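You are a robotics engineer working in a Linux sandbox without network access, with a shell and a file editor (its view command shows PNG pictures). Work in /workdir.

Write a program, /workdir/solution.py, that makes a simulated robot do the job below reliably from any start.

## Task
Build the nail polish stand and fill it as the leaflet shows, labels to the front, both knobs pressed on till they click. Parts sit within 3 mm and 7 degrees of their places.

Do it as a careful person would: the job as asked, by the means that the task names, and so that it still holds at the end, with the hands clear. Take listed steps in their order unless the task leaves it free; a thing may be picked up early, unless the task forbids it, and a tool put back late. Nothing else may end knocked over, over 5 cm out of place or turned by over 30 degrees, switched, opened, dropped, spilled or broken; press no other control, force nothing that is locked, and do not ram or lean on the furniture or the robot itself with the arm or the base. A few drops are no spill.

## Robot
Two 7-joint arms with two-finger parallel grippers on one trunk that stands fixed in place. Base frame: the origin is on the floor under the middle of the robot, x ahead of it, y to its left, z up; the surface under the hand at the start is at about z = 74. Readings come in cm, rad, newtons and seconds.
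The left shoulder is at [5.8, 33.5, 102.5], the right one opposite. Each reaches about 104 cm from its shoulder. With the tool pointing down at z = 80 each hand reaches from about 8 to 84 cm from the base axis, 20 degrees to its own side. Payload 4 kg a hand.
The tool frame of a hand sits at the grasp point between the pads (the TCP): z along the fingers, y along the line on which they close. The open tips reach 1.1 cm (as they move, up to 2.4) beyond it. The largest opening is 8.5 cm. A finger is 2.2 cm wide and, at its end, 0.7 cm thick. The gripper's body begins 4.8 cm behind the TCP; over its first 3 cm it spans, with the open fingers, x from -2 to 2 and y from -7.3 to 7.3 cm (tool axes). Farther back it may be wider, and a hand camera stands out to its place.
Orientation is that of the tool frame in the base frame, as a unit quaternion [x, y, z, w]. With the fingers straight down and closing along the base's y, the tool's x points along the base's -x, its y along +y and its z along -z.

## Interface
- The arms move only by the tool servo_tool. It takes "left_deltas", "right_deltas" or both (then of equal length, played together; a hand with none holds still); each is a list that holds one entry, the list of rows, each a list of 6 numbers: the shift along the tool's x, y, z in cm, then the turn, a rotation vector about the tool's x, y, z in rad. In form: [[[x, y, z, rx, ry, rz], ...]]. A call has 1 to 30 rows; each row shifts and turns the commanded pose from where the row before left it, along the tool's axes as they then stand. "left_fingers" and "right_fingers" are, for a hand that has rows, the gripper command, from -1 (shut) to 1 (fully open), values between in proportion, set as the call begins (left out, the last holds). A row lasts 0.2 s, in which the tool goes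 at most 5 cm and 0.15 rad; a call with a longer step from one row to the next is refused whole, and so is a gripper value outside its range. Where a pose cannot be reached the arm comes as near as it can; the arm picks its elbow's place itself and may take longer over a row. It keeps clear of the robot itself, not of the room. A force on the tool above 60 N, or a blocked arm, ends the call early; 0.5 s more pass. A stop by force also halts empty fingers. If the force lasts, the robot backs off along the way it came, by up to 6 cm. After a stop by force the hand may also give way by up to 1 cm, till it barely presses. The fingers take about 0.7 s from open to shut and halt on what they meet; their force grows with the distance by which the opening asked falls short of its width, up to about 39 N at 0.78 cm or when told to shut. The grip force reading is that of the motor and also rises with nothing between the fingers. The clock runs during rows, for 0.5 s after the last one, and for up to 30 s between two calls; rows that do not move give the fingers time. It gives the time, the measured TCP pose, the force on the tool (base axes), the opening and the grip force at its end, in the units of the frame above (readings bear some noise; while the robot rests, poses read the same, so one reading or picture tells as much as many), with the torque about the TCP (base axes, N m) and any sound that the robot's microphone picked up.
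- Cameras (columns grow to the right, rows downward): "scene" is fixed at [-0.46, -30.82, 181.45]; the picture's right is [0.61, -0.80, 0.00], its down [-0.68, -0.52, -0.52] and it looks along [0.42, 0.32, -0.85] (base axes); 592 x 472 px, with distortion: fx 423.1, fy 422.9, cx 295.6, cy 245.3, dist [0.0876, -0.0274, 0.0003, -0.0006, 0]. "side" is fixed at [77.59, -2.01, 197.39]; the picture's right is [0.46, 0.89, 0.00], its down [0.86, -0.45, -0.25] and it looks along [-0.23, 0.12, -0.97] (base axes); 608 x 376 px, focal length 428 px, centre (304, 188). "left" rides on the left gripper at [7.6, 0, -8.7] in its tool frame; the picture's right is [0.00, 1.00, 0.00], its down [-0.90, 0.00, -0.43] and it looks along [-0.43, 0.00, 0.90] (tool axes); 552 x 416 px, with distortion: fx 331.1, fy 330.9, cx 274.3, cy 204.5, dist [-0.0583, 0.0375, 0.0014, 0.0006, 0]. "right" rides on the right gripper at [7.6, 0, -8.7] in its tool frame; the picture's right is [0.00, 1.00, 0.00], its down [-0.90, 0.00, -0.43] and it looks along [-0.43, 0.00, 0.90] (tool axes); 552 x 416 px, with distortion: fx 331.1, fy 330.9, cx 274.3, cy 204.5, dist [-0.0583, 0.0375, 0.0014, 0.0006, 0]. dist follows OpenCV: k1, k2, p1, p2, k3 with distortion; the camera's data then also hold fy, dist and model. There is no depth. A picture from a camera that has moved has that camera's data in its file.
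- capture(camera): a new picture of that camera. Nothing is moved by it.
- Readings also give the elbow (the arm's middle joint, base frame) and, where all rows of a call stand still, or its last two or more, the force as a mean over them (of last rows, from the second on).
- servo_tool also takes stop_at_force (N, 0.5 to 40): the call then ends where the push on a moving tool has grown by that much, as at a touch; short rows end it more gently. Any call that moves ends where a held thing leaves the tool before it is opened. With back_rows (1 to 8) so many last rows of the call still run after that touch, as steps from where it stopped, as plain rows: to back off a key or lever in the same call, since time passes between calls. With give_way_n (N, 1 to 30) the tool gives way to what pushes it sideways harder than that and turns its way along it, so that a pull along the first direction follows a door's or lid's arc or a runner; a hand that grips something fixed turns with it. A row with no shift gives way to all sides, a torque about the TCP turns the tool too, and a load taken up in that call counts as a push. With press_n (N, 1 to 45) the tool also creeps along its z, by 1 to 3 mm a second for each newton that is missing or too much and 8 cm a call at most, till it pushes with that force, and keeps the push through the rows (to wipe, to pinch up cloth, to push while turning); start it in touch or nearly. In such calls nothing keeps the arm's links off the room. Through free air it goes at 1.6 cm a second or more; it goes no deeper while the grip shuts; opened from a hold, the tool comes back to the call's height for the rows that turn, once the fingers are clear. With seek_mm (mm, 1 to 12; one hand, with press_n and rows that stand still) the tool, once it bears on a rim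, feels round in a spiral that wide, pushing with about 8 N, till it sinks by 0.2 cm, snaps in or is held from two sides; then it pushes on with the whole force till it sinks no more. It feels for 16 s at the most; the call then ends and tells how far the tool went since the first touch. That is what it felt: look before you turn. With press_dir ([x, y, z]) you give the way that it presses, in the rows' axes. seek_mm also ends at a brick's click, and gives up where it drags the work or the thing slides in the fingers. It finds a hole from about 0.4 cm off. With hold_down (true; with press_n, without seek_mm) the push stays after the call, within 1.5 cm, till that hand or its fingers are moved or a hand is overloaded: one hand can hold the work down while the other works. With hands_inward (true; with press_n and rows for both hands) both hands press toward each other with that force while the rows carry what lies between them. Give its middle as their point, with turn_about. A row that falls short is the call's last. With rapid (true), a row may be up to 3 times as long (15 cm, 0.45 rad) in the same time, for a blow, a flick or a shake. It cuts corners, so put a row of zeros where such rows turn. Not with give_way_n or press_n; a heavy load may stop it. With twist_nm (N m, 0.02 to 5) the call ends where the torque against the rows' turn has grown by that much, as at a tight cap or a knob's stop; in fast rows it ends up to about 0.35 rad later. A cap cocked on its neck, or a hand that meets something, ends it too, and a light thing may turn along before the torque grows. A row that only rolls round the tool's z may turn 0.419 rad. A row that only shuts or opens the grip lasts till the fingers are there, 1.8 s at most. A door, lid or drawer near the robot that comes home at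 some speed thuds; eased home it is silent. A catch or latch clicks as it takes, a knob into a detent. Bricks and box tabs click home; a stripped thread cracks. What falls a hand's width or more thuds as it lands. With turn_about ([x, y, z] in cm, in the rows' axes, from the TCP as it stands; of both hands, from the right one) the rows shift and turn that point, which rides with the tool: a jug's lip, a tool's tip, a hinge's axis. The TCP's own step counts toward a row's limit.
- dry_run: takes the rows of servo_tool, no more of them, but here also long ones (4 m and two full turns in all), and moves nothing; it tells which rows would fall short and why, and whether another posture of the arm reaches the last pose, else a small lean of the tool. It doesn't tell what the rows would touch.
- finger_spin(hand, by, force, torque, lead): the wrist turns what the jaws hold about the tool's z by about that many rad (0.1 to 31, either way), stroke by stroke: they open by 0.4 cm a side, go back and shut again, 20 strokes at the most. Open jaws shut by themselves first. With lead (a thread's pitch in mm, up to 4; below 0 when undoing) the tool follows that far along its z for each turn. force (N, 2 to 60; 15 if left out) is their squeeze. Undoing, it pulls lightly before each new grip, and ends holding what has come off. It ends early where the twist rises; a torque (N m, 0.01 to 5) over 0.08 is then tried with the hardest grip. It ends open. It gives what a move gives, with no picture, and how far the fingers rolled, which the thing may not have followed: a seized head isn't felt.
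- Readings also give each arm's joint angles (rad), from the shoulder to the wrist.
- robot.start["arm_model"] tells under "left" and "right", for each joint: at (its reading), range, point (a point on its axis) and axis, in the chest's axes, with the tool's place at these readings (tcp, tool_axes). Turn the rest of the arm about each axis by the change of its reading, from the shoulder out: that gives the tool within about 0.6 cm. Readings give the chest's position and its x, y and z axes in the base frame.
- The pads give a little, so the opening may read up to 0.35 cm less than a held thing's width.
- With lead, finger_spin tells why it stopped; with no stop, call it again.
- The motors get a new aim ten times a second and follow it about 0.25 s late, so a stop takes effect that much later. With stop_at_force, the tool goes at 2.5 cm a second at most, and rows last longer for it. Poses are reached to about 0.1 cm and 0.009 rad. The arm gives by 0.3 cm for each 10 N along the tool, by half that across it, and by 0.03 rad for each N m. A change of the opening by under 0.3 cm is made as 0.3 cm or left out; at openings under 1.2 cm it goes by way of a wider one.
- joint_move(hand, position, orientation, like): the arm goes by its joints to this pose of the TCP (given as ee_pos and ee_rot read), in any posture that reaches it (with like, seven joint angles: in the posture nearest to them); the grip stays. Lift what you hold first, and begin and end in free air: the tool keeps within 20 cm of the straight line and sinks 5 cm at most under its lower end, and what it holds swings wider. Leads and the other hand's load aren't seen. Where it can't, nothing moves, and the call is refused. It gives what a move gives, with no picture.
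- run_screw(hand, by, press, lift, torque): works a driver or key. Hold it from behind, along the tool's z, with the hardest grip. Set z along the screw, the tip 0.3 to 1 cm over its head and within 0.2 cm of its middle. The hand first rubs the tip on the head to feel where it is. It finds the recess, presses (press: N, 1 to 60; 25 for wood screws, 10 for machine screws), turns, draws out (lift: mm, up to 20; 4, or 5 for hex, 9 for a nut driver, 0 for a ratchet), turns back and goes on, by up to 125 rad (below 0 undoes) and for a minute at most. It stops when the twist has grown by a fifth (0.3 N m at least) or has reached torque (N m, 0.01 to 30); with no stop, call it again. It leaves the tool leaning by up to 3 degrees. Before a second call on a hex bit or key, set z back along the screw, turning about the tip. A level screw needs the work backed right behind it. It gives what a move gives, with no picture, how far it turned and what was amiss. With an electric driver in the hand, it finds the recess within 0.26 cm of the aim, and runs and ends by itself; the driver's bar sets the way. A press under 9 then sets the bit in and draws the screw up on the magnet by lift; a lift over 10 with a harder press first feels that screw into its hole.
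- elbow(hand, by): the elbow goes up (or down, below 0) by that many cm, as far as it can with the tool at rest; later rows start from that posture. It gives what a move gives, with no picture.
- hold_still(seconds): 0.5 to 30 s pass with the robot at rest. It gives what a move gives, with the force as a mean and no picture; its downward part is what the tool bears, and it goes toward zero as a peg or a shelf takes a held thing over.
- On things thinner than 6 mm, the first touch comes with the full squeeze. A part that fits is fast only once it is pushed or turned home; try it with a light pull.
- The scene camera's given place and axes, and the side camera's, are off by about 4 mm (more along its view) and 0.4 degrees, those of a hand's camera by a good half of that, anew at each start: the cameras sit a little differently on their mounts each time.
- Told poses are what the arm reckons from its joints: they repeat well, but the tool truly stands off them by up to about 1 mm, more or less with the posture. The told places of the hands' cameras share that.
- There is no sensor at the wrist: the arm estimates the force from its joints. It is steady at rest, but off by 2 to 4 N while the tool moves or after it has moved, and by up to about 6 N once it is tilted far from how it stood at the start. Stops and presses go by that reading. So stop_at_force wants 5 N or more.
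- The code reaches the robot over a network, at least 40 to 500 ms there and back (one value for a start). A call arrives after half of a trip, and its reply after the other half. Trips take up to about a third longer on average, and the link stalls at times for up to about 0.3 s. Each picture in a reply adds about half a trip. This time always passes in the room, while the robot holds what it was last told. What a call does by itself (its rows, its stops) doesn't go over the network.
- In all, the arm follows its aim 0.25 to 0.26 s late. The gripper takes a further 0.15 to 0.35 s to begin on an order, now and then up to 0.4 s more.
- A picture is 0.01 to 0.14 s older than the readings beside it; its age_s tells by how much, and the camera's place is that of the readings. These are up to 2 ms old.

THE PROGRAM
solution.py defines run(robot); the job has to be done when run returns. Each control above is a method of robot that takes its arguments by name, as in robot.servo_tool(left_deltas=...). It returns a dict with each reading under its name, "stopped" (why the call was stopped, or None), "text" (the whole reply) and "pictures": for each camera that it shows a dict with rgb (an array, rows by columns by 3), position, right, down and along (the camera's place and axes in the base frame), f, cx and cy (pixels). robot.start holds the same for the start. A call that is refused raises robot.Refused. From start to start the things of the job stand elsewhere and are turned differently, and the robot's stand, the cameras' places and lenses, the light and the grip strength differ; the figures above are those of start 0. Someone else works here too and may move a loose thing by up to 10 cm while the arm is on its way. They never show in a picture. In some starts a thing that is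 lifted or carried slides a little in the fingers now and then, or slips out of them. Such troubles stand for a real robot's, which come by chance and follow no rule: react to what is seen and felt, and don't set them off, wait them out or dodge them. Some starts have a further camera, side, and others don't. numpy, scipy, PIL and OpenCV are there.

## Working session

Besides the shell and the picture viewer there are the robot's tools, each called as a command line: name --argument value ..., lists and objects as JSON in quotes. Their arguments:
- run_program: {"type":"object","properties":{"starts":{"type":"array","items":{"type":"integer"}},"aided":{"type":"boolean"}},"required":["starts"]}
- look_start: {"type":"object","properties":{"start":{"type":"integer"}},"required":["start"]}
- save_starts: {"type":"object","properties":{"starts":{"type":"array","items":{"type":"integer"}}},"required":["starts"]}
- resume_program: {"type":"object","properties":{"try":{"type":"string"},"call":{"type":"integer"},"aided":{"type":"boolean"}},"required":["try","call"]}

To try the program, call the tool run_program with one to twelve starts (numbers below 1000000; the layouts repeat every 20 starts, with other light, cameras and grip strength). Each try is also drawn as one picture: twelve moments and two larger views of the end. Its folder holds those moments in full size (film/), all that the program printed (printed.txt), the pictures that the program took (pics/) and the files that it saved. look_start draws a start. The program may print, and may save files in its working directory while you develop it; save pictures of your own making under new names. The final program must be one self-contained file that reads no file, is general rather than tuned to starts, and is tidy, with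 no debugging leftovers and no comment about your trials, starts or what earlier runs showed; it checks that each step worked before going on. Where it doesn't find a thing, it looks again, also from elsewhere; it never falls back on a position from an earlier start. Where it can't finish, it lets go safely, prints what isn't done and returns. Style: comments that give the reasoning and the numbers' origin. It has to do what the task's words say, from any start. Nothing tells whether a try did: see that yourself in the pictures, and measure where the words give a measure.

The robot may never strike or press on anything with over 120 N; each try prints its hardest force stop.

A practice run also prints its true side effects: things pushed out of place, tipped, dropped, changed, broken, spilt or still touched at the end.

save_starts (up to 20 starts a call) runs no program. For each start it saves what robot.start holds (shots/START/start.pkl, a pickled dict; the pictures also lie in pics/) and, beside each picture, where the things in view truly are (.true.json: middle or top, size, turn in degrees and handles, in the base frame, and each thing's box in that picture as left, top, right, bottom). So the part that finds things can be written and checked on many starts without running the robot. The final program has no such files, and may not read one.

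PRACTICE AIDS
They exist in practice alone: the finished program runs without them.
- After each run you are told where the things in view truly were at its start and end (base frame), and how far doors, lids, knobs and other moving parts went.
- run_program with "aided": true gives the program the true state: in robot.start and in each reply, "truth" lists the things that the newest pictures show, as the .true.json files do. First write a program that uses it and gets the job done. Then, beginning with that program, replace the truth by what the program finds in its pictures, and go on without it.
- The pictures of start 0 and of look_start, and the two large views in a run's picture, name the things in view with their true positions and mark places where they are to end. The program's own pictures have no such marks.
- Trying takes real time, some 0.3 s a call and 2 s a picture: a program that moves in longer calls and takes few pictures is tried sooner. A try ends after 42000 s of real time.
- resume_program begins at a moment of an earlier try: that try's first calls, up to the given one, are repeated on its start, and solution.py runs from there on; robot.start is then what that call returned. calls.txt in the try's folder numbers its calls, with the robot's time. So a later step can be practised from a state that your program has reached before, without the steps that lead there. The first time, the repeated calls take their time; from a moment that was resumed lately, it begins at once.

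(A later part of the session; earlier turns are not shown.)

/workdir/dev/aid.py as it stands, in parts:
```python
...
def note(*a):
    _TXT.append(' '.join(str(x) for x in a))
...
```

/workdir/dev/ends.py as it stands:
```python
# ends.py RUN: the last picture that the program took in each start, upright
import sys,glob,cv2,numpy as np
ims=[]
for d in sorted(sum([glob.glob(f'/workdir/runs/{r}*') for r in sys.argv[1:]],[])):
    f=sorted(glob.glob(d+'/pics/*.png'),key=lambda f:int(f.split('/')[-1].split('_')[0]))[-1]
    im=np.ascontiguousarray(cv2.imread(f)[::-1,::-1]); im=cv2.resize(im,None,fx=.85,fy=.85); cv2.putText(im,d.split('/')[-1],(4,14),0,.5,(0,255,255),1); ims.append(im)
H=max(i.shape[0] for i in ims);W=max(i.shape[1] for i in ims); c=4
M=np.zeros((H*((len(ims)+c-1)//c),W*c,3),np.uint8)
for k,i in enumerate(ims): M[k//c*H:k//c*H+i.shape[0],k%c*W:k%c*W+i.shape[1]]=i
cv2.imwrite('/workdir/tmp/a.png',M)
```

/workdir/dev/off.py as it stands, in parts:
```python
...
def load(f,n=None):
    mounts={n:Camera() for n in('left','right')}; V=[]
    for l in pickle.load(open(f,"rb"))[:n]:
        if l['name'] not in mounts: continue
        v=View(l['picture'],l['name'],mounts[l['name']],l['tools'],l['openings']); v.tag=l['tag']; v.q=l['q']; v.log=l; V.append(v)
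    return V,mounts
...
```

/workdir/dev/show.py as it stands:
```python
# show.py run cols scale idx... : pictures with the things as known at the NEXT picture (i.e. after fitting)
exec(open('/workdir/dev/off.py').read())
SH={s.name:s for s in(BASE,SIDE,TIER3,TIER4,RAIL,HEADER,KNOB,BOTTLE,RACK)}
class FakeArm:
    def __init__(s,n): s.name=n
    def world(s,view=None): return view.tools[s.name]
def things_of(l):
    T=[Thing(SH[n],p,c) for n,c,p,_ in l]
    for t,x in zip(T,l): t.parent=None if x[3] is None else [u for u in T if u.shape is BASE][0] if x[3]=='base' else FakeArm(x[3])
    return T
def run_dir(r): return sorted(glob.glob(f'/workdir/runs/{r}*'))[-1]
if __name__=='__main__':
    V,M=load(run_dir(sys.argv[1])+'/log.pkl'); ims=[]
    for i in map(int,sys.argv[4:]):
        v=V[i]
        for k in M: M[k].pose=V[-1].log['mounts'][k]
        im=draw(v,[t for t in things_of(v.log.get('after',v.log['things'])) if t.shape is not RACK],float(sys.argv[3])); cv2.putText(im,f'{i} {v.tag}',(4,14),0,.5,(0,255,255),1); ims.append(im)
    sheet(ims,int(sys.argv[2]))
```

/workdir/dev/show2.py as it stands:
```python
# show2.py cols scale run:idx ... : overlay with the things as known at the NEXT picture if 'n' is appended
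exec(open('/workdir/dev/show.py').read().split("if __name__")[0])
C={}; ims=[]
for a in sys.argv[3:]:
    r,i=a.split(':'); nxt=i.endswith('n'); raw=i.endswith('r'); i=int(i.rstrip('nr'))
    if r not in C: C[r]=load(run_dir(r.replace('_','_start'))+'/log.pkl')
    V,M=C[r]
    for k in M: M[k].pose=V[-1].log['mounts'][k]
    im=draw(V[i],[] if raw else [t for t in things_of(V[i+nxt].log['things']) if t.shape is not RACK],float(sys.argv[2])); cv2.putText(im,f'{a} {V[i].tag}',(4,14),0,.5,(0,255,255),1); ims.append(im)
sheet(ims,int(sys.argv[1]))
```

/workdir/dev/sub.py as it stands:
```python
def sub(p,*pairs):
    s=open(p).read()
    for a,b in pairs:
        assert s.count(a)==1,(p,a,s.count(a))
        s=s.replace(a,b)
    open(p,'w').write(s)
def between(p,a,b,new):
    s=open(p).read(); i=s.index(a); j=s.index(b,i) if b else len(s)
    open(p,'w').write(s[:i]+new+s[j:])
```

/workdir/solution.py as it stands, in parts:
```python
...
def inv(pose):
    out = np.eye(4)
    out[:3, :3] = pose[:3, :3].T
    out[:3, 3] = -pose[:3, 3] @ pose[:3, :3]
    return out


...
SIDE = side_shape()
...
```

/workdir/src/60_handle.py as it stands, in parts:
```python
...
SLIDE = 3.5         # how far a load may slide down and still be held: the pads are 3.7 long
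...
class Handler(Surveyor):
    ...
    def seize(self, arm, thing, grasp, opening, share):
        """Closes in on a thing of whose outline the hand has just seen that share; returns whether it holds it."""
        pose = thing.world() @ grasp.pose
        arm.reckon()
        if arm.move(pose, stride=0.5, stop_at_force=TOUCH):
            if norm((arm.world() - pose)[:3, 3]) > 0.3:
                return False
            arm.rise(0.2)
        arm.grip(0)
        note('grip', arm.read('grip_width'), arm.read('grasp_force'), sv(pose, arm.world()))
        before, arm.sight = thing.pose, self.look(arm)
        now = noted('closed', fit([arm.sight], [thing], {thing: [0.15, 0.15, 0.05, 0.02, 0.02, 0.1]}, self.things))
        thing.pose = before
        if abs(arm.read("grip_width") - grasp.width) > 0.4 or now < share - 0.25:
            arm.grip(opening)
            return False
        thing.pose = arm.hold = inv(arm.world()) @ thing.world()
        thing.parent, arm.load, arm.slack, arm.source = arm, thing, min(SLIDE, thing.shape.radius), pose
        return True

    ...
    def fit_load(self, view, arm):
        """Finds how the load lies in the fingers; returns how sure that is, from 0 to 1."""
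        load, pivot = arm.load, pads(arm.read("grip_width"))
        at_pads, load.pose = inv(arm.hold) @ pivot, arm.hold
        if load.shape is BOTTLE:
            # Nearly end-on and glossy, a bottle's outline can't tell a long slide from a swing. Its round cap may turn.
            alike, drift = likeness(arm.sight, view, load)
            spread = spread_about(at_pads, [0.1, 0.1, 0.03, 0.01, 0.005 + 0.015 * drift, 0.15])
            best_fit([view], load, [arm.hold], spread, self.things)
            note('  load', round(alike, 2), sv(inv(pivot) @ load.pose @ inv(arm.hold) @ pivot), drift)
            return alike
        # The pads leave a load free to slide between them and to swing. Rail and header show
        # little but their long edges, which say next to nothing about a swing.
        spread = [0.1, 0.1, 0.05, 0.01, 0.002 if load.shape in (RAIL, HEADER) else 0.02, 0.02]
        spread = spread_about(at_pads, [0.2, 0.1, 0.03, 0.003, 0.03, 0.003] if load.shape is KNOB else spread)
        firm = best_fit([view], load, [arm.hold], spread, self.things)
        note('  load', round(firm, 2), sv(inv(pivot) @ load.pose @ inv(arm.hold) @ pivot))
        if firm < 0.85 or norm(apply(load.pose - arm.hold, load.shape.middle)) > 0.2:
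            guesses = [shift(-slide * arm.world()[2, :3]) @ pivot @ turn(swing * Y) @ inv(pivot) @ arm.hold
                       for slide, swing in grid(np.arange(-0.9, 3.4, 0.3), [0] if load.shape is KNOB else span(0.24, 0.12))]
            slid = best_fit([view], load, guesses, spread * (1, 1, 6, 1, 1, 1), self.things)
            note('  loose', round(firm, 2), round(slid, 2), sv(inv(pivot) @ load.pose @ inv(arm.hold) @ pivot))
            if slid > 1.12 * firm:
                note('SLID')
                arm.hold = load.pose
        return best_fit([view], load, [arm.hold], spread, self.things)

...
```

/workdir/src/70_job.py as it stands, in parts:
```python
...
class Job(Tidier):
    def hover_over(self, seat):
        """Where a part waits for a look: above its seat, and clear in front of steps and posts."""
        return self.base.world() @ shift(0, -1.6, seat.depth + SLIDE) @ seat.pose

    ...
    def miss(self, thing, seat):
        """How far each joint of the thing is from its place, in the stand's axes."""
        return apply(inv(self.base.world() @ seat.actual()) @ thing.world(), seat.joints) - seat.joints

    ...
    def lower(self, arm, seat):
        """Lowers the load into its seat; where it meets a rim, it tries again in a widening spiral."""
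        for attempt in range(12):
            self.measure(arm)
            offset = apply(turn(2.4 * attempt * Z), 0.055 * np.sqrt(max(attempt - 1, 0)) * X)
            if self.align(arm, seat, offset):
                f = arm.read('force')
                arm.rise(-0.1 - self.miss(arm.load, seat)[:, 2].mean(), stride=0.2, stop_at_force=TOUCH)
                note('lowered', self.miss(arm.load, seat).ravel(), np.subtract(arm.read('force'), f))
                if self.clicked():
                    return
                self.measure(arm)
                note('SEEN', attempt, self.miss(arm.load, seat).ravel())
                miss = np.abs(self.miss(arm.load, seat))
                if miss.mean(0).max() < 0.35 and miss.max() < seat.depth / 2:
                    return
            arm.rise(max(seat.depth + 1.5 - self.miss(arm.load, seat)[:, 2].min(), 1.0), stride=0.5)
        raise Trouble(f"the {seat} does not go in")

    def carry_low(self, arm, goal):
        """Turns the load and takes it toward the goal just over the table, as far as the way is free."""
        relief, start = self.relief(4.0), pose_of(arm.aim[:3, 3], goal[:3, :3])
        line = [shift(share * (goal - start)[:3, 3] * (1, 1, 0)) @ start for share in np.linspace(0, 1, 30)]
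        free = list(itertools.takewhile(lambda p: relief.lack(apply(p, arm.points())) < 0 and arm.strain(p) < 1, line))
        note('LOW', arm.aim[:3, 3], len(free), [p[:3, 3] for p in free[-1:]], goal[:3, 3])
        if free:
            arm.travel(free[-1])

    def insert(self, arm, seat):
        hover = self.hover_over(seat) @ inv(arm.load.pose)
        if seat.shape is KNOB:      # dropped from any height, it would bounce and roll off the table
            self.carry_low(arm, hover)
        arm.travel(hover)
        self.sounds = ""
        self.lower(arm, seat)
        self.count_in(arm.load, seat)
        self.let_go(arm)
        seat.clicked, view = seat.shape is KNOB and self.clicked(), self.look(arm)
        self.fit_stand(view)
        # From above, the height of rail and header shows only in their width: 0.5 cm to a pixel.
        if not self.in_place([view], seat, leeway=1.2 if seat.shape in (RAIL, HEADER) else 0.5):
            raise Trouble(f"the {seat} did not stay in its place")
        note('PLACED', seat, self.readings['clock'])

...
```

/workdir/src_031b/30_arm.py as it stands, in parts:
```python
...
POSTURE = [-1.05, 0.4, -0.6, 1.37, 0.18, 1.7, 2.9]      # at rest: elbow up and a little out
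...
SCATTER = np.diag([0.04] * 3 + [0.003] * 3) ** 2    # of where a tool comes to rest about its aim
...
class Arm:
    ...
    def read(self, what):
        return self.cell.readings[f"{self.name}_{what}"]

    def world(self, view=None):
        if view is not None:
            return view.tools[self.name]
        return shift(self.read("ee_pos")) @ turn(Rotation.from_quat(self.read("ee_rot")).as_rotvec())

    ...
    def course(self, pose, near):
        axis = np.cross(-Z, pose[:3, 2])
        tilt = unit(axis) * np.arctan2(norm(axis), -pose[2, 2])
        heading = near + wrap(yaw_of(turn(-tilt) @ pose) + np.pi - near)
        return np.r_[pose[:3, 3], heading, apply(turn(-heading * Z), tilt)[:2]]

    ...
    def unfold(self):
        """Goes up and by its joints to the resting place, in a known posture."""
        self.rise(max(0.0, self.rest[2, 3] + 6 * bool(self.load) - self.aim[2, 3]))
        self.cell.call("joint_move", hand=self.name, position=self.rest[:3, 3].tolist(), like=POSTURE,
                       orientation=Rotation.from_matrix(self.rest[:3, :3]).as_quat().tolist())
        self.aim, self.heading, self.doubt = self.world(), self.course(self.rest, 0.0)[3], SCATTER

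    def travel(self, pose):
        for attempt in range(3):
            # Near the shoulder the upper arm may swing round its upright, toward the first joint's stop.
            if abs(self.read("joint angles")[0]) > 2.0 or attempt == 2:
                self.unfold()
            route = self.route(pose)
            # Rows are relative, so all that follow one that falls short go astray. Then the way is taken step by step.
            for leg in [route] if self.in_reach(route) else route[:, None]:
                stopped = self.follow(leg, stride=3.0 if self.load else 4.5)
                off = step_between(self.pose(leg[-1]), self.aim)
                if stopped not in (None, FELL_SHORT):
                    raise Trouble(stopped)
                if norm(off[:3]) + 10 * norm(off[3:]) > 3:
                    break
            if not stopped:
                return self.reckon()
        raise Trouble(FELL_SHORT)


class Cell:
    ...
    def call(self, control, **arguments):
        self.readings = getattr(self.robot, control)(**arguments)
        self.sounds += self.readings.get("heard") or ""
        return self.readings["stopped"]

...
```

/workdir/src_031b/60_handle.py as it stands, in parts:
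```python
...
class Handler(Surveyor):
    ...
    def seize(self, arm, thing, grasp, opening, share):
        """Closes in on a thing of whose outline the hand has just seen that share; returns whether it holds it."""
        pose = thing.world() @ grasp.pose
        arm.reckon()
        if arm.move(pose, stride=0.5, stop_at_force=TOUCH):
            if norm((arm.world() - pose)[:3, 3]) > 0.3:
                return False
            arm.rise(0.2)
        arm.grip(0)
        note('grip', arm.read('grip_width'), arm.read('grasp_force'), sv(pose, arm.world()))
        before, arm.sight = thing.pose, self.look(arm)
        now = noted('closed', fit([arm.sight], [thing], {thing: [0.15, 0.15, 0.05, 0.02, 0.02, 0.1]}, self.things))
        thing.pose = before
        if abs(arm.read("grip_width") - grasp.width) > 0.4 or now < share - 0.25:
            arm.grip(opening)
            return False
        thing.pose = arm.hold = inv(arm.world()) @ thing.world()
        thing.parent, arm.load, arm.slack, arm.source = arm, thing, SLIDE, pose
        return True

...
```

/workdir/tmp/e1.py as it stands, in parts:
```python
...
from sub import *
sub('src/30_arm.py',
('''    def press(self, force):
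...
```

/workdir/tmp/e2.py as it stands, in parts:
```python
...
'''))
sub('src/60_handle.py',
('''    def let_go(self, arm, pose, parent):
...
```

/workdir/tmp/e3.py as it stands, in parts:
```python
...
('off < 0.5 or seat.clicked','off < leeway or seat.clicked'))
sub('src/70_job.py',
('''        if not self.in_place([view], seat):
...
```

```bash
cd /workdir && cat > tmp/v8.py <<'E'
import pickle,numpy as np,glob
np.set_printoptions(precision=2,suppress=True,linewidth=200)
L=pickle.load(open('runs/032_start143/log.pkl','rb'))
for i in range(108,124):
    l=L[i]; print(i,l['name'],l['tag'],l['tools'][l['name']][:3,3],l['tools'][l['name']][:3,0],np.array(l['q']), l['tools']['left'][:3,3])
E
python3 tmp/v8.py; grep -c joint_move runs/03[0-2]*/calls.txt | tr '\n' ' '; python3 -c "
import pickle;s=pickle.load(open('/workdir/shots/0/start.pkl','rb'));print([(j['range']) for j in s['arm_model']['right']['joints']] if 'joints' in s['arm_model']['right'] else s['arm_model']['right'])"; tail -30 runs/032_start143/calls.txt | head -14
```

```text
108 left inspect [ 38.43   6.15 105.18] [ 0.    0.94 -0.35] [ 0.02  0.18 -0.52  1.73 -0.24  1.08 -2.  ] [ 38.43   6.15 105.18]
109 left fetch [40.18 32.99 84.56] [-1.    0.1   0.01] [-0.85  0.99 -1.47  2.1   1.09  1.22  2.1 ] [40.18 32.99 84.56]
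110 left seize [42.45 29.77 77.49] [-1.    0.1  -0.01] [-0.68  1.11 -1.29  2.1   1.29  1.11  1.94] [42.45 29.77 77.49]
111 left measure [ 36.8  -14.24 102.55] [-1.    0.01 -0.  ] [ 0.55  0.91 -1.25  1.    0.86  1.7   1.67] [ 36.8  -14.24 102.55]
112 left measure [ 36.87 -15.9   95.01] [-1.   -0.   -0.02] [ 0.55  0.99 -1.22  1.12  0.92  1.54  1.59] [ 36.87 -15.9   95.01]
113 left insert [ 36.92 -15.88 101.66] [-1.   -0.   -0.01] [ 0.59  0.93 -1.22  0.95  0.87  1.69  1.67] [ 36.92 -15.88 101.66]
114 right fetch [27.53 11.13 83.6 ] [ 0.64 -0.77  0.  ] [-1.73 -0.72 -2.58  1.64 -0.45  0.92 -1.56] [ 31.82  53.95 107.85]
115 right seize [27.59 11.09 76.52] [ 0.63 -0.78  0.  ] [-1.76 -0.84 -2.64  1.69 -0.54  0.76 -1.51] [ 31.83  53.94 107.85]
116 right measure [ 28.9  -14.21 101.57] [ 0.86 -0.5   0.  ] [-1.73 -0.04 -2.31  1.93 -0.03  1.18 -1.1 ] [ 31.83  53.94 107.85]
117 right measure [ 28.89 -15.86  97.25] [ 0.86 -0.5  -0.01] [-1.83 -0.07 -2.34  2.06 -0.07  1.03 -1.  ] [ 31.82  53.94 107.85]
118 right insert [ 28.82 -15.93 104.06] [ 0.86 -0.5  -0.01] [-1.75  0.02 -2.32  1.89  0.01  1.26 -1.1 ] [ 31.83  53.94 107.85]
119 right fetch [34.34 22.94 83.67] [-0.83 -0.56 -0.  ] [-1.92 -0.96 -2.77  1.04 -0.33  1.19  2.85] [ 31.83  53.95 107.84]
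120 right seize [34.   23.05 76.6 ] [-0.84 -0.54  0.  ] [-1.92 -1.05 -2.79  1.09 -0.35  1.06  2.85] [ 31.83  53.94 107.85]
121 right unload [ 38.35  11.46 114.  ] [-0.87 -0.5   0.  ] [-2.11 -0.65 -2.75  0.66 -0.24  1.87  2.88] [ 31.83  53.94 107.85]
122 right unload [ 38.36  11.46 114.  ] [-0.87 -0.5   0.  ] [-2.11 -0.65 -2.75  0.66 -0.24  1.87  2.88] [ 31.83  53.94 107.85]
123 right unload [ 38.35  11.46 114.  ] [-0.87 -0.5   0.  ] [-2.11 -0.65 -2.75  0.66 -0.24  1.87  2.88] [ 31.83  53.94 107.85]
runs/030_start109/calls.txt:2 runs/030_start115/calls.txt:2 runs/030_start118/calls.txt:2 runs/030_start120/calls.txt:2 runs/030_start121/calls.txt:3 runs/030_start122/calls.txt:2 runs/030_start123/calls.txt:5 runs/030_start124/calls.txt:3 runs/031_start125/calls.txt:2 runs/031_start126/calls.txt:2 runs/031_start127/calls.txt:4 runs/031_start128/calls.txt:2 runs/031_start130/calls.txt:2 runs/031_start131/calls.txt:4 runs/031_start132/calls.txt:2 runs/031_start133/calls.txt:2 runs/031_start134/calls.txt:2 runs/031_start136/calls.txt:2 runs/031_start137/calls.txt:2 runs/031_start139/calls.txt:3 runs/032_start127/calls.txt:4 runs/032_start131/calls.txt:2 runs/032_start140/calls.txt:4 runs/032_start141/calls.txt:2 runs/032_start142/calls.txt:2 runs/032_start143/calls.txt:3 runs/032_start144/calls.txt:3 runs/032_start145/calls.txt:2 runs/032_start146/calls.txt:3 runs/032_start147/calls.txt:3 runs/032_start148/calls.txt:2 runs/032_start149/calls.txt:2 {'at': [-0.47211, 0.73286, -1.07477, 1.37131, 0.63931, 1.40499, 2.55028], 'range': [[-3.05433, 3.05433], [-2.19911, 2.19911], [-3.05433, 3.05433], [0.03491, 2.53073], [-3.05433, 3.05433], [-2.04204, 2.04204], [-3.05433, 3.05433]], 'point': [[6.0, -33.0, -12.84], [5.76, -33.48, 0.0], [18.0, -40.45, 15.64], [30.3, -46.39, 31.65], [47.14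, -34.47, 28.59], [55.8, -28.63, 26.85], [55.8, -28.62, 10.1]], 'axis': [[0.0, 0.0, 1.0], [0.4548, 0.8906, 0.0], [-0.5958, 0.3042, -0.7433], [-0.3657, 0.7212, 0.5884], [-0.8189, -0.5497, 0.1647], [-0.5574, 0.8303, -0.0001], [-0.0003, -0.0001, 1.0]], 'slides': [False, False, False, False, False, False, False], 'tcp': [55.8, -28.61, -4.1], 'tool_axes': [[-1.0, 0.0002, -0.0003], [0.0002, 1.0, 0.0001], [0.0003, 0.0001, -1.0]]}
565 1035.0 s servo_tool
566 1035.2 s capture
567 1039.4 s servo_tool
568 1040.4 s servo_tool
569 1041.2 s servo_tool
570 1041.3 s capture
571 1044.9 s servo_tool
572 1045.8 s servo_tool
573 1046.7 s servo_tool
574 1046.8 s capture
575 1050.8 s servo_tool
576 1051.7 s servo_tool
577 1052.6 s servo_tool
578 1052.7 s capture
```

```bash
cd /workdir && grep -n -m1 -A62 "^== side" runs/032_start147/notes.txt | cut -c1-150; python3 dev/show2.py 3 1.1 032_147:18n 032_147:19n 032_147:20n 032_147:22n 032_147:30n 032_147:41n
```

```text
56:== side
57-  pic 17 left fetch
58-pre left 0.93 [ 0.028  0.034 -0.008 -0.020 -0.150 -0.114] grasp [ 0.000  0.174 -0.985] 2.7
59-grip 0.9 35.7 [ 0.007  0.049  0.017 -0.131 -0.050  0.002]
60-  pic 18 left seize
61-closed 0.89
62-  pic 19 left measure
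63-  load 0.85 [ 0.065  0.071  0.176 -0.176 -1.663  0.087]
64-  loose 0.85 0.92 [ 0.024  0.069  0.630 -0.171  0.286  0.116]
65-  stand 1.0 [-0.001 -0.001 -0.039 -0.006] lean []
66-    align 0 0.012
67-  ! 182.5 servo stopped in row 6 (left hand): the force on the tool changed by as much as was asked; the commanded pose now lies on the row's line,
68-lowered [ 0.003 -0.051  1.041 -0.025 -0.051  1.069] [-0.300 -1.300 -0.800]
69-  pic 20 left measure
70-  load 0.87 [ 0.072  0.053  0.154 -0.128 -0.369  0.165]
71-  stand 1.0 [-0.002 -0.007 -0.000  0.026] lean []
72-SEEN 0 [ 0.033 -0.241  1.004 -0.013 -0.238  1.258]
73-  pic 21 left measure
74-  load 0.88 [ 0.099  0.008  0.198 -0.110 -0.586  0.122]
75-  loose 0.88 0.92 [ 0.068  0.006  0.552 -0.101  1.127  0.139]
76-  stand 1.0 [ 0.013  0.021  0.000 -0.044] lean []
77-    align 7 0.036
78-  ! 204.4 servo stopped in row 8 (left hand): the force on the tool changed by as much as was asked; the commanded pose now lies on the row's line,
79-lowered [ 0.031 -0.045  0.372 -0.006 -0.044  0.368] [-0.900 -0.600  2.900]
80-  pic 22 left measure
81-  load 0.88 [ 0.098  0.050  0.185 -0.110 -0.494  0.154]
82-  loose 0.88 0.92 [ 0.075  0.048  0.453 -0.123  0.733  0.163]
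83-  stand 1.0 [-0.022 -0.142 -0.002 -0.460] lean []
84-SEEN 1 [-0.030  0.159  0.388  0.007  0.159  0.399]
85-  pic 23 left measure
86-  load 0.89 [ 0.126  0.086  0.195 -0.056 -0.570  0.136]
87-  loose 0.89 0.9 [ 0.100  0.084  0.500 -0.040  0.801  0.160]
88-  stand 1.0 [-0.041 -0.013 -0.000  0.096] lean []
89-    align 3 0.025
90-  ! 222.3 servo stopped in row 7 (left hand): the force on the tool changed by as much as was asked; the commanded pose now lies on the row's line,
91-lowered [ 0.014 -0.018  0.997 -0.001 -0.018  1.016] [ 1.600 -0.300 -1.200]
92-  pic 24 left measure
93-  load 0.88 [ 0.118  0.047  0.164 -0.134  0.387  0.157]
94-  stand 1.0 [ 0.018  0.003  0.000 -0.029] lean []
95-SEEN 2 [ 0.020 -0.149  1.001  0.009 -0.147  1.186]
96-  pic 25 left measure
97-  load 0.88 [ 0.099  0.057  0.174 -0.049  0.325  0.171]
98-  stand 1.0 [0.004 0.021 0.000 0.008] lean []
99-    align 1 0.021
100-  ! 231.7 servo stopped in row 8 (left hand): the force on the tool changed by as much as was asked; the commanded pose now lies on the row's line
101-lowered [0.084 0.084 0.410 0.066 0.084 0.382] [-0.100 -0.200  1.700]
102-  pic 26 left measure
103-  load 0.89 [ 0.097  0.082  0.198 -0.111  0.208  0.198]
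104-  loose 0.89 0.92 [ 0.072  0.082  0.513 -0.129  1.716  0.195]
105-  stand 1.0 [ 0.014 -0.033 -0.001 -0.014] lean []
106-SEEN 3 [0.035 0.141 0.385 0.016 0.142 0.338]
107-  pic 27 left measure
108-  load 0.89 [ 0.115  0.062  0.195 -0.078  0.146  0.174]
109-  loose 0.89 0.92 [ 0.078  0.060  0.594 -0.111  2.318  0.188]
110-  stand 1.0 [-0.011 -0.013 -0.000 -0.074] lean []
111-    align 0 0.026
112-  ! 244.2 servo stopped in row 8 (left hand): the force on the tool changed by as much as was asked; the commanded pose now lies on the row's line
113-lowered [-0.095 -0.059  0.355 -0.116 -0.059  0.338] [-0.700 -1.600  2.500]
114-  pic 28 left measure
115-  load 0.89 [ 0.105  0.077  0.175 -0.064  0.293  0.158]
116-  loose 0.89 0.92 [ 0.081  0.078  0.481 -0.048  1.689  0.152]
117-  stand 1.0 [-0.115 -0.151 -0.003 -0.255] lean []
118-SEEN 4 [-0.017  0.120  0.374  0.009  0.120  0.382]
```

View /workdir/tmp/a.png

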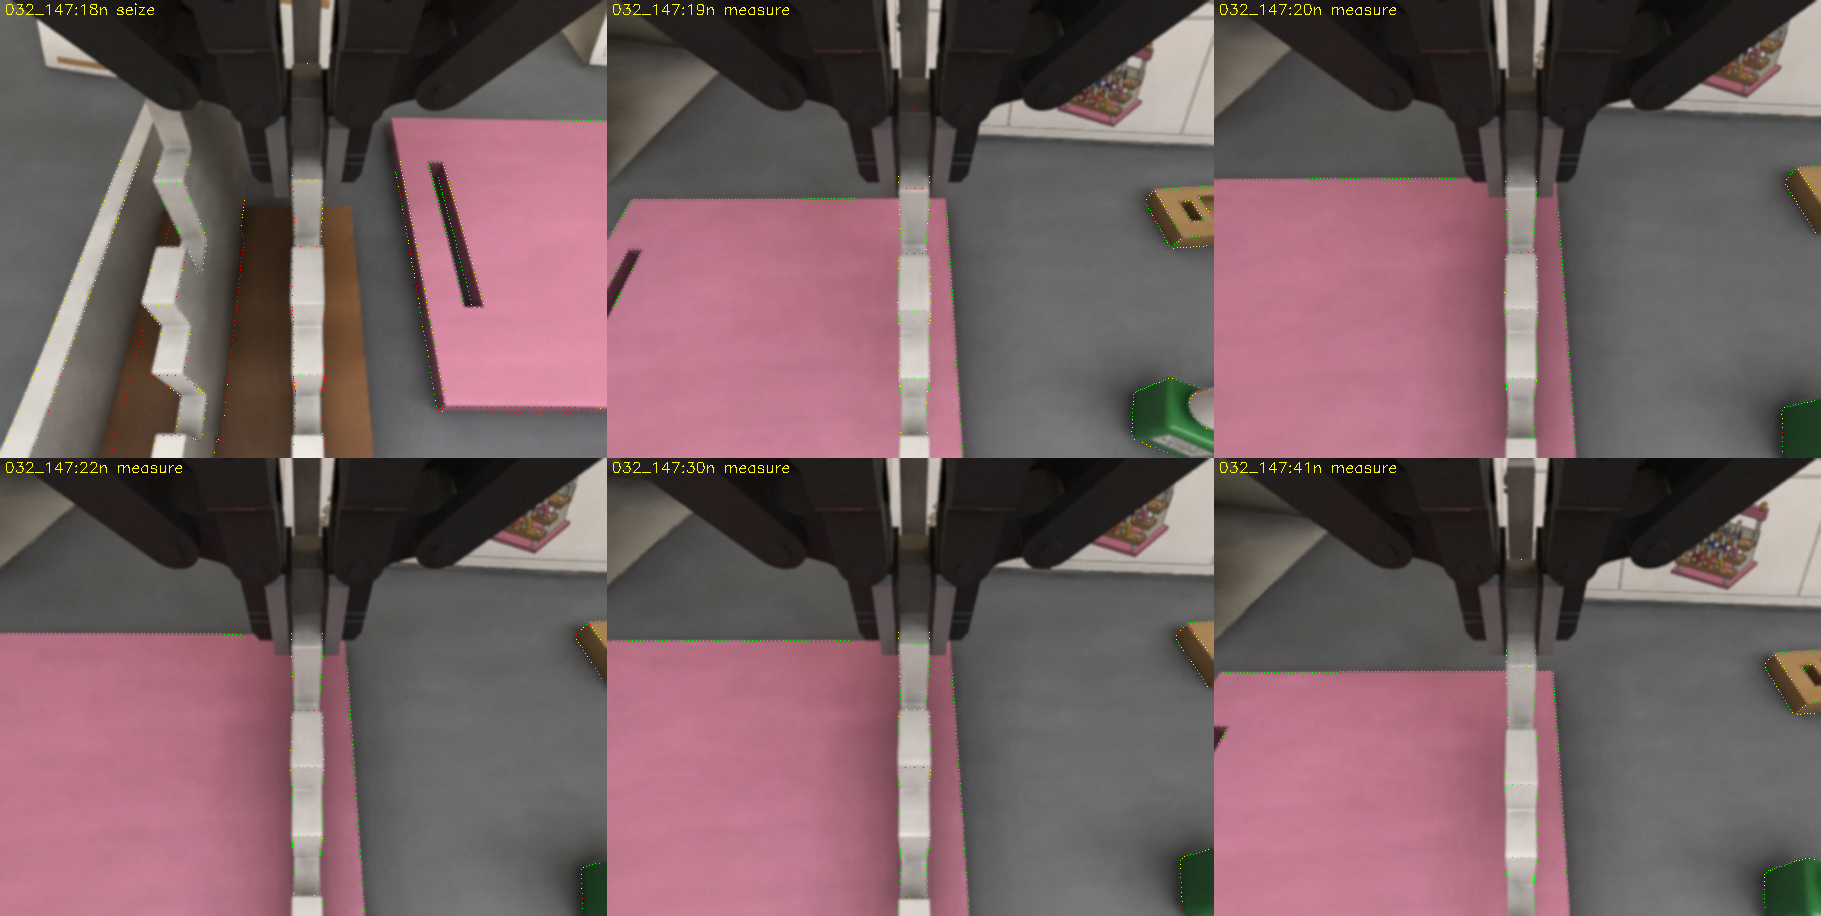

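```bash
cd /workdir && cat > tmp/v9.py <<'E'
import glob,re
for f in sorted(glob.glob('runs/03*/notes.txt')):
    L=open(f).read().split('\n'); seat=''; n=0
    for i,l in enumerate(L):
        if l.startswith('=='): seat=l[3:]; n=0
        if l.startswith('  loose'):
            n+=1
            a=[float(x) for x in re.findall(r'-?\d+\.\d+',L[i-1])]; b=[float(x) for x in re.findall(r'-?\d+\.\d+',l)]
            if n<4 and (abs(a[3])>.08 or abs(b[4])>.25 and b[1]>1.03*b[0]): print(f[5:-10],seat,n,'firm',a[0],'x z sw',a[1],a[3],a[5],'| slid',b[1],b[2],b[4],b[6],'ratio %.2f'%(b[1]/b[0]))
E
python3 tmp/v9.py
```

```text
030_start109 header 1 firm 0.76 x z sw 0.026 0.006 -0.023 | slid 0.8 -0.067 -0.606 -6.803 ratio 1.05
030_start109 knob 2 firm 0.62 x z sw -0.092 -0.042 1.38 | slid 0.91 0.042 -0.271 0.357 ratio 1.47
030_start118 three-well tier 1 firm 0.95 x z sw 0.015 0.233 2.399 | slid 0.95 0.012 0.238 2.337 ratio 1.00
030_start118 three-well tier 2 firm 0.94 x z sw -0.029 0.265 2.193 | slid 0.95 -0.034 0.275 2.139 ratio 1.01
030_start118 header 1 firm 0.9 x z sw -0.002 0.353 -0.144 | slid 0.92 -0.045 0.468 0.065 ratio 1.02
030_start120 back rail 1 firm 0.9 x z sw 0.002 0.242 -0.098 | slid 0.9 -0.013 0.358 0.003 ratio 1.00
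030_start121 three-well tier 1 firm 0.68 x z sw 0.101 -0.098 1.175 | slid 0.94 0.01 0.05 0.159 ratio 1.38
030_start124 back rail 1 firm 0.47 x z sw -0.0 0.001 -0.001 | slid 0.92 0.105 1.257 -6.811 ratio 1.96
030_start124 back rail 2 firm 0.91 x z sw -0.105 0.214 -0.092 | slid 0.91 0.058 0.462 -0.023 ratio 1.00
031_start125 back rail 1 firm 0.9 x z sw 0.002 0.233 -0.098 | slid 0.9 -0.004 0.343 0.002 ratio 1.00
031_start126 side 1 firm 0.54 x z sw 0.055 0.028 -0.58 | slid 0.93 0.242 0.949 -0.113 ratio 1.72
031_start126 header 1 firm 0.8 x z sw 0.025 -0.124 0.224 | slid 0.81 0.028 -0.131 0.239 ratio 1.01
031_start128 three-well tier 1 firm 0.91 x z sw 0.033 0.331 3.737 | slid 0.92 0.025 0.342 3.712 ratio 1.01
031_start128 three-well tier 2 firm 0.93 x z sw -0.008 0.335 3.649 | slid 0.93 -0.013 0.343 3.624 ratio 1.00
031_start131 three-well tier 1 firm 0.87 x z sw -0.024 0.242 2.106 | slid 0.91 -0.04 0.267 1.892 ratio 1.05
031_start131 three-well tier 2 firm 0.91 x z sw -0.057 0.285 1.829 | slid 0.92 -0.059 0.292 1.842 ratio 1.01
031_start131 back rail 1 firm 0.9 x z sw -0.003 0.229 -0.104 | slid 0.9 -0.006 0.362 -0.003 ratio 1.00
031_start132 side 1 firm 0.83 x z sw -0.006 -0.027 0.098 | slid 0.86 -0.024 0.286 1.405 ratio 1.04
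031_start132 knob 1 firm 0.77 x z sw -0.15 -0.062 -0.772 | slid 0.98 0.029 -0.258 0.847 ratio 1.27
031_start133 side 1 firm 0.51 x z sw 0.041 0.019 -0.177 | slid 0.9 0.504 2.138 0.233 ratio 1.76
031_start136 side 1 firm 0.65 x z sw 0.137 0.1 -1.451 | slid 0.87 0.093 0.604 0.574 ratio 1.34
031_start136 header 1 firm 0.8 x z sw 0.016 -0.09 0.032 | slid 0.84 -0.079 -0.096 0.009 ratio 1.05
031_start137 side 1 firm 0.7 x z sw 0.059 0.068 -1.18 | slid 0.85 0.02 0.394 0.372 ratio 1.21
031_start137 back rail 1 firm 0.78 x z sw 0.005 0.19 -0.068 | slid 0.91 -0.004 0.507 -0.031 ratio 1.17
031_start137 header 1 firm 0.8 x z sw -0.044 0.082 -0.04 | slid 0.84 0.056 0.099 -0.008 ratio 1.05
031_start139 three-well tier 1 firm 0.9 x z sw -0.03 0.204 2.518 | slid 0.92 -0.031 0.207 2.51 ratio 1.02
031_start139 three-well tier 2 firm 0.95 x z sw -0.009 0.376 2.996 | slid 0.94 -0.02 0.39 2.947 ratio 0.99
032_start127 side 1 firm 0.77 x z sw 0.121 0.098 -0.452 | slid 0.93 0.156 0.502 -0.392 ratio 1.21
032_start127 three-well tier 1 firm 0.95 x z sw -0.012 0.258 2.331 | slid 0.95 -0.014 0.26 2.335 ratio 1.00
032_start127 three-well tier 2 firm 0.97 x z sw -0.034 0.266 2.433 | slid 0.97 -0.036 0.269 2.434 ratio 1.00
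032_start131 three-well tier 1 firm 0.88 x z sw 0.009 0.255 2.932 | slid 0.89 -0.001 0.265 3.0 ratio 1.01
032_start131 three-well tier 2 firm 0.88 x z sw -0.035 0.279 2.726 | slid 0.88 -0.04 0.286 2.716 ratio 1.00
032_start131 back rail 1 firm 0.91 x z sw 0.0 0.202 -0.068 | slid 0.91 -0.004 0.339 0.02 ratio 1.00
032_start131 back rail 2 firm 0.57 x z sw -0.001 0.163 -0.057 | slid 0.9 -0.002 0.623 -0.002 ratio 1.58
032_start131 knob 2 firm 0.79 x z sw -0.195 -0.04 -1.205 | slid 0.91 0.037 -0.302 0.719 ratio 1.15
032_start140 three-well tier 1 firm 0.92 x z sw -0.007 0.18 3.496 | slid 0.93 -0.008 0.182 3.489 ratio 1.01
032_start140 three-well tier 2 firm 0.91 x z sw 0.03 0.182 3.497 | slid 0.91 0.03 0.186 3.465 ratio 1.00
032_start142 four-well tier 1 firm 0.96 x z sw -0.0 0.335 2.345 | slid 0.97 -0.002 0.339 2.319 ratio 1.01
032_start142 four-well tier 2 firm 0.95 x z sw 0.007 0.291 2.401 | slid 0.96 0.008 0.294 2.364 ratio 1.01
032_start143 four-well tier 1 firm 0.91 x z sw -0.061 0.298 1.952 | slid 0.9 -0.069 0.31 1.922 ratio 0.99
032_start143 four-well tier 2 firm 0.95 x z sw -0.072 0.277 2.05 | slid 0.95 -0.074 0.284 1.996 ratio 1.00
032_start144 four-well tier 1 firm 0.94 x z sw 0.018 0.341 2.256 | slid 0.94 0.017 0.343 2.253 ratio 1.00
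032_start144 four-well tier 2 firm 0.83 x z sw 0.045 0.325 2.302 | slid 0.92 0.043 0.33 2.26 ratio 1.11
032_start144 back rail 1 firm 0.9 x z sw 0.003 0.246 -0.102 | slid 0.9 -0.006 0.407 -0.01 ratio 1.00
032_start144 header 1 firm 0.8 x z sw -0.064 0.114 0.011 | slid 0.83 0.096 0.81 6.817 ratio 1.04
032_start147 side 1 firm 0.85 x z sw 0.065 0.176 -1.663 | slid 0.92 0.024 0.63 0.286 ratio 1.08
032_start147 side 2 firm 0.88 x z sw 0.099 0.198 -0.586 | slid 0.92 0.068 0.552 1.127 ratio 1.05
032_start147 side 3 firm 0.88 x z sw 0.098 0.185 -0.494 | slid 0.92 0.075 0.453 0.733 ratio 1.05
032_start147 side 1 firm 0.87 x z sw 0.015 0.153 -1.066 | slid 0.92 -0.007 0.416 0.287 ratio 1.06
```

```bash
cd /workdir && python3 - <<'E'
import sys; sys.path.insert(0,'dev')
from sub import *
between('src/70_job.py','    def carry_low(','        self.sounds = ""\n        self.lower','''    def insert(self, arm, seat):
        arm.travel(self.hover_over(seat) @ inv(arm.load.pose))
''')
sub('src/70_job.py',('''                if miss.mean(0).max() < 0.35 and miss.max() < seat.depth / 2:
''','''                # A load that keeps stopping just short of its seat has slid down in the fingers.
                if all(miss.mean(0) < 0.35 + 0.04 * attempt * Z) and miss.max() < seat.depth / 2:
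'''))
sub('src/60_handle.py',
('arm, thing, min(SLIDE, thing.shape.radius), pose','arm, thing, SLIDE, pose'),
('            if slid > 1.12 * firm:\n','            if slid > (1.05 if load.shape is SIDE else 1.12) * firm:    # a side shows only its edge\n'))
sub('src/30_arm.py',
('''        self.cell.call("joint_move", hand=self.name, position=self.rest[:3, 3].tolist(), like=POSTURE,
                       orientation=Rotation.from_matrix(self.rest[:3, :3]).as_quat().tolist())
        self.aim, self.heading, self.doubt = self.world(), self.course(self.rest, 0.0)[3], SCATTER
''','''        with contextlib.suppress(self.cell.robot.Refused):
            self.cell.call("joint_move", hand=self.name, position=self.rest[:3, 3].tolist(), like=POSTURE,
                           orientation=Rotation.from_matrix(self.rest[:3, :3]).as_quat().tolist())
            self.aim, self.heading, self.doubt = self.world(), self.course(self.rest, 0.0)[3], SCATTER
            note('UNFOLDED', self.name)
'''),
('in a known posture."""','in a known posture, if there is a way."""'),
('''abs(self.read("joint angles")[0]) > 2.0 or attempt == 2:
''','''abs(self.read("joint angles")[0]) > (2.5 if self.load else 2.0) or attempt == 2:
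                note('UNFOLD?', self.name, attempt, self.read("joint angles"), self.aim[:3, 3])
'''))
E
cat src/*.py dev/aid.py > solution.py; python3 dev/ends.py 032; cat dev/sum.py
```

```text
# short digest of runs' notes
import sys,glob,re,numpy as np
for d in sorted(sum([glob.glob(f'/workdir/runs/{r}*') for r in sys.argv[1:]],[])):
    L=open(d+'/notes.txt').read().split('\n'); print('--',d.split('/')[-1]); seat=pic=''; o=[]
    for l in L:
        w=l.split()
        if not w: continue
        if w[0]=='==': seat=' '.join(w[1:]).replace(' bottle','').replace('-well tier','')
        elif w[0]=='pic': pic=w[1]
        elif w[0]=='stand' and float(w[1])<.8 or w[0]=='load' and float(w[1])<.8 or w[0]=='closed' and float(w[1])<.8: o.append(f'{seat}:{w[0]} {w[1]}@{pic}')
        elif w[0]=='pre' and float(w[2])<.8: o.append(f'{seat}:pre {w[2]}@{pic}')
        elif w[0]=='in' and (float(w[-2])<.7 or float(w[-1])>.3): o.append(f'in {w[2]} {w[-2]} {w[-1]}@{pic}')
        elif w[0]=='SEEN' and int(w[1])>0: o.append(f'{seat}:try{w[1]}')
        elif w[0]=='SLID': o.append(f'{seat}:SLID@{pic}')
        elif w[0]=='press': o.append(' '.join(w[:3]) if w[2].startswith('snap') else 'p')
        elif w[0] in('TROUBLE','STOCK','RELAY','HAND','DOWN','FALLEN','SHORT') or 'Error' in l: o.append('\n'+l[:150]+'@'+pic)
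    print(' | '.join(o))
```

View /workdir/tmp/a.png

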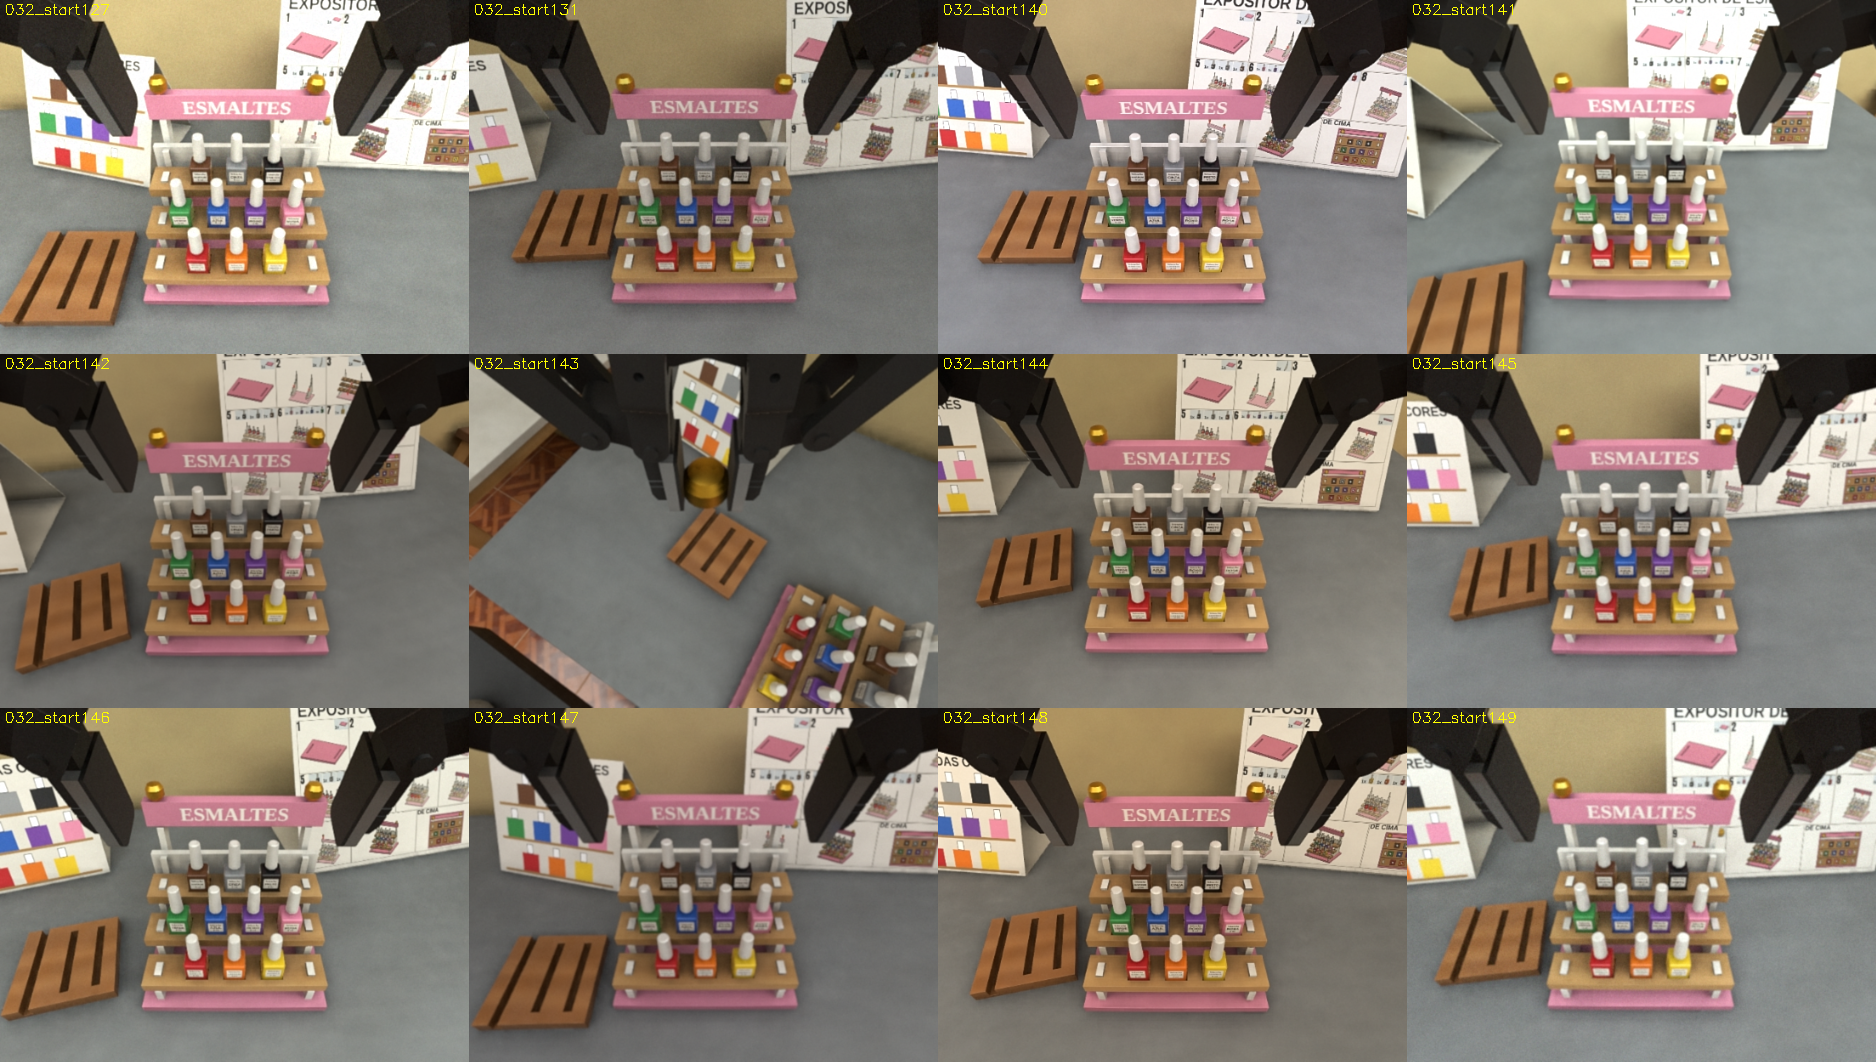

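```bash
cd /workdir && cat > dev/x_cam.py <<'E'
# development only: worse cameras
MODES=[('warm',(1.4,1.05,.86),0,0),('cool',(.86,1.05,1.4),0,0),('bright',(1.35,)*3,0,0),('dark',(.55,)*3,0,2),('blur',(1,1,1),1.0,1),('grain',(1,1,1),0,5)]
class _Rob:
    def __init__(s,r):
        s.r=r; s.rng=np.random.default_rng(int(r.start['pictures']['left']['rgb'].sum())); k=s.rng.permutation(6); s.m={'left':MODES[k[0]],'right':MODES[k[1]]}; note('STOCK cams',s.m['left'][0],s.m['right'][0])
    def __getattr__(s,k): return getattr(s.r,k)
    def capture(s,camera):
        r=s.r.capture(camera=camera); p=r['pictures'][camera]; _,g,b,n=s.m[camera]; a=np.asarray(p['rgb'],np.float32)
        if b: a=cv2.GaussianBlur(a,(0,0),b)
        p['rgb']=np.clip(a*g+s.rng.normal(0,n+1e-9,a.shape),0,255).round().astype(np.uint8); return r
_run2=run
def run(robot): _run2(_Rob(robot))
E
cat src/*.py dev/aid.py dev/x_cam.py > solution.py; sed -i "s/'TROUBLE','STOCK'/'UNFOLD?','UNFOLDED','TROUBLE','STOCK'/" dev/sum.py
```

```text
(no output)
```

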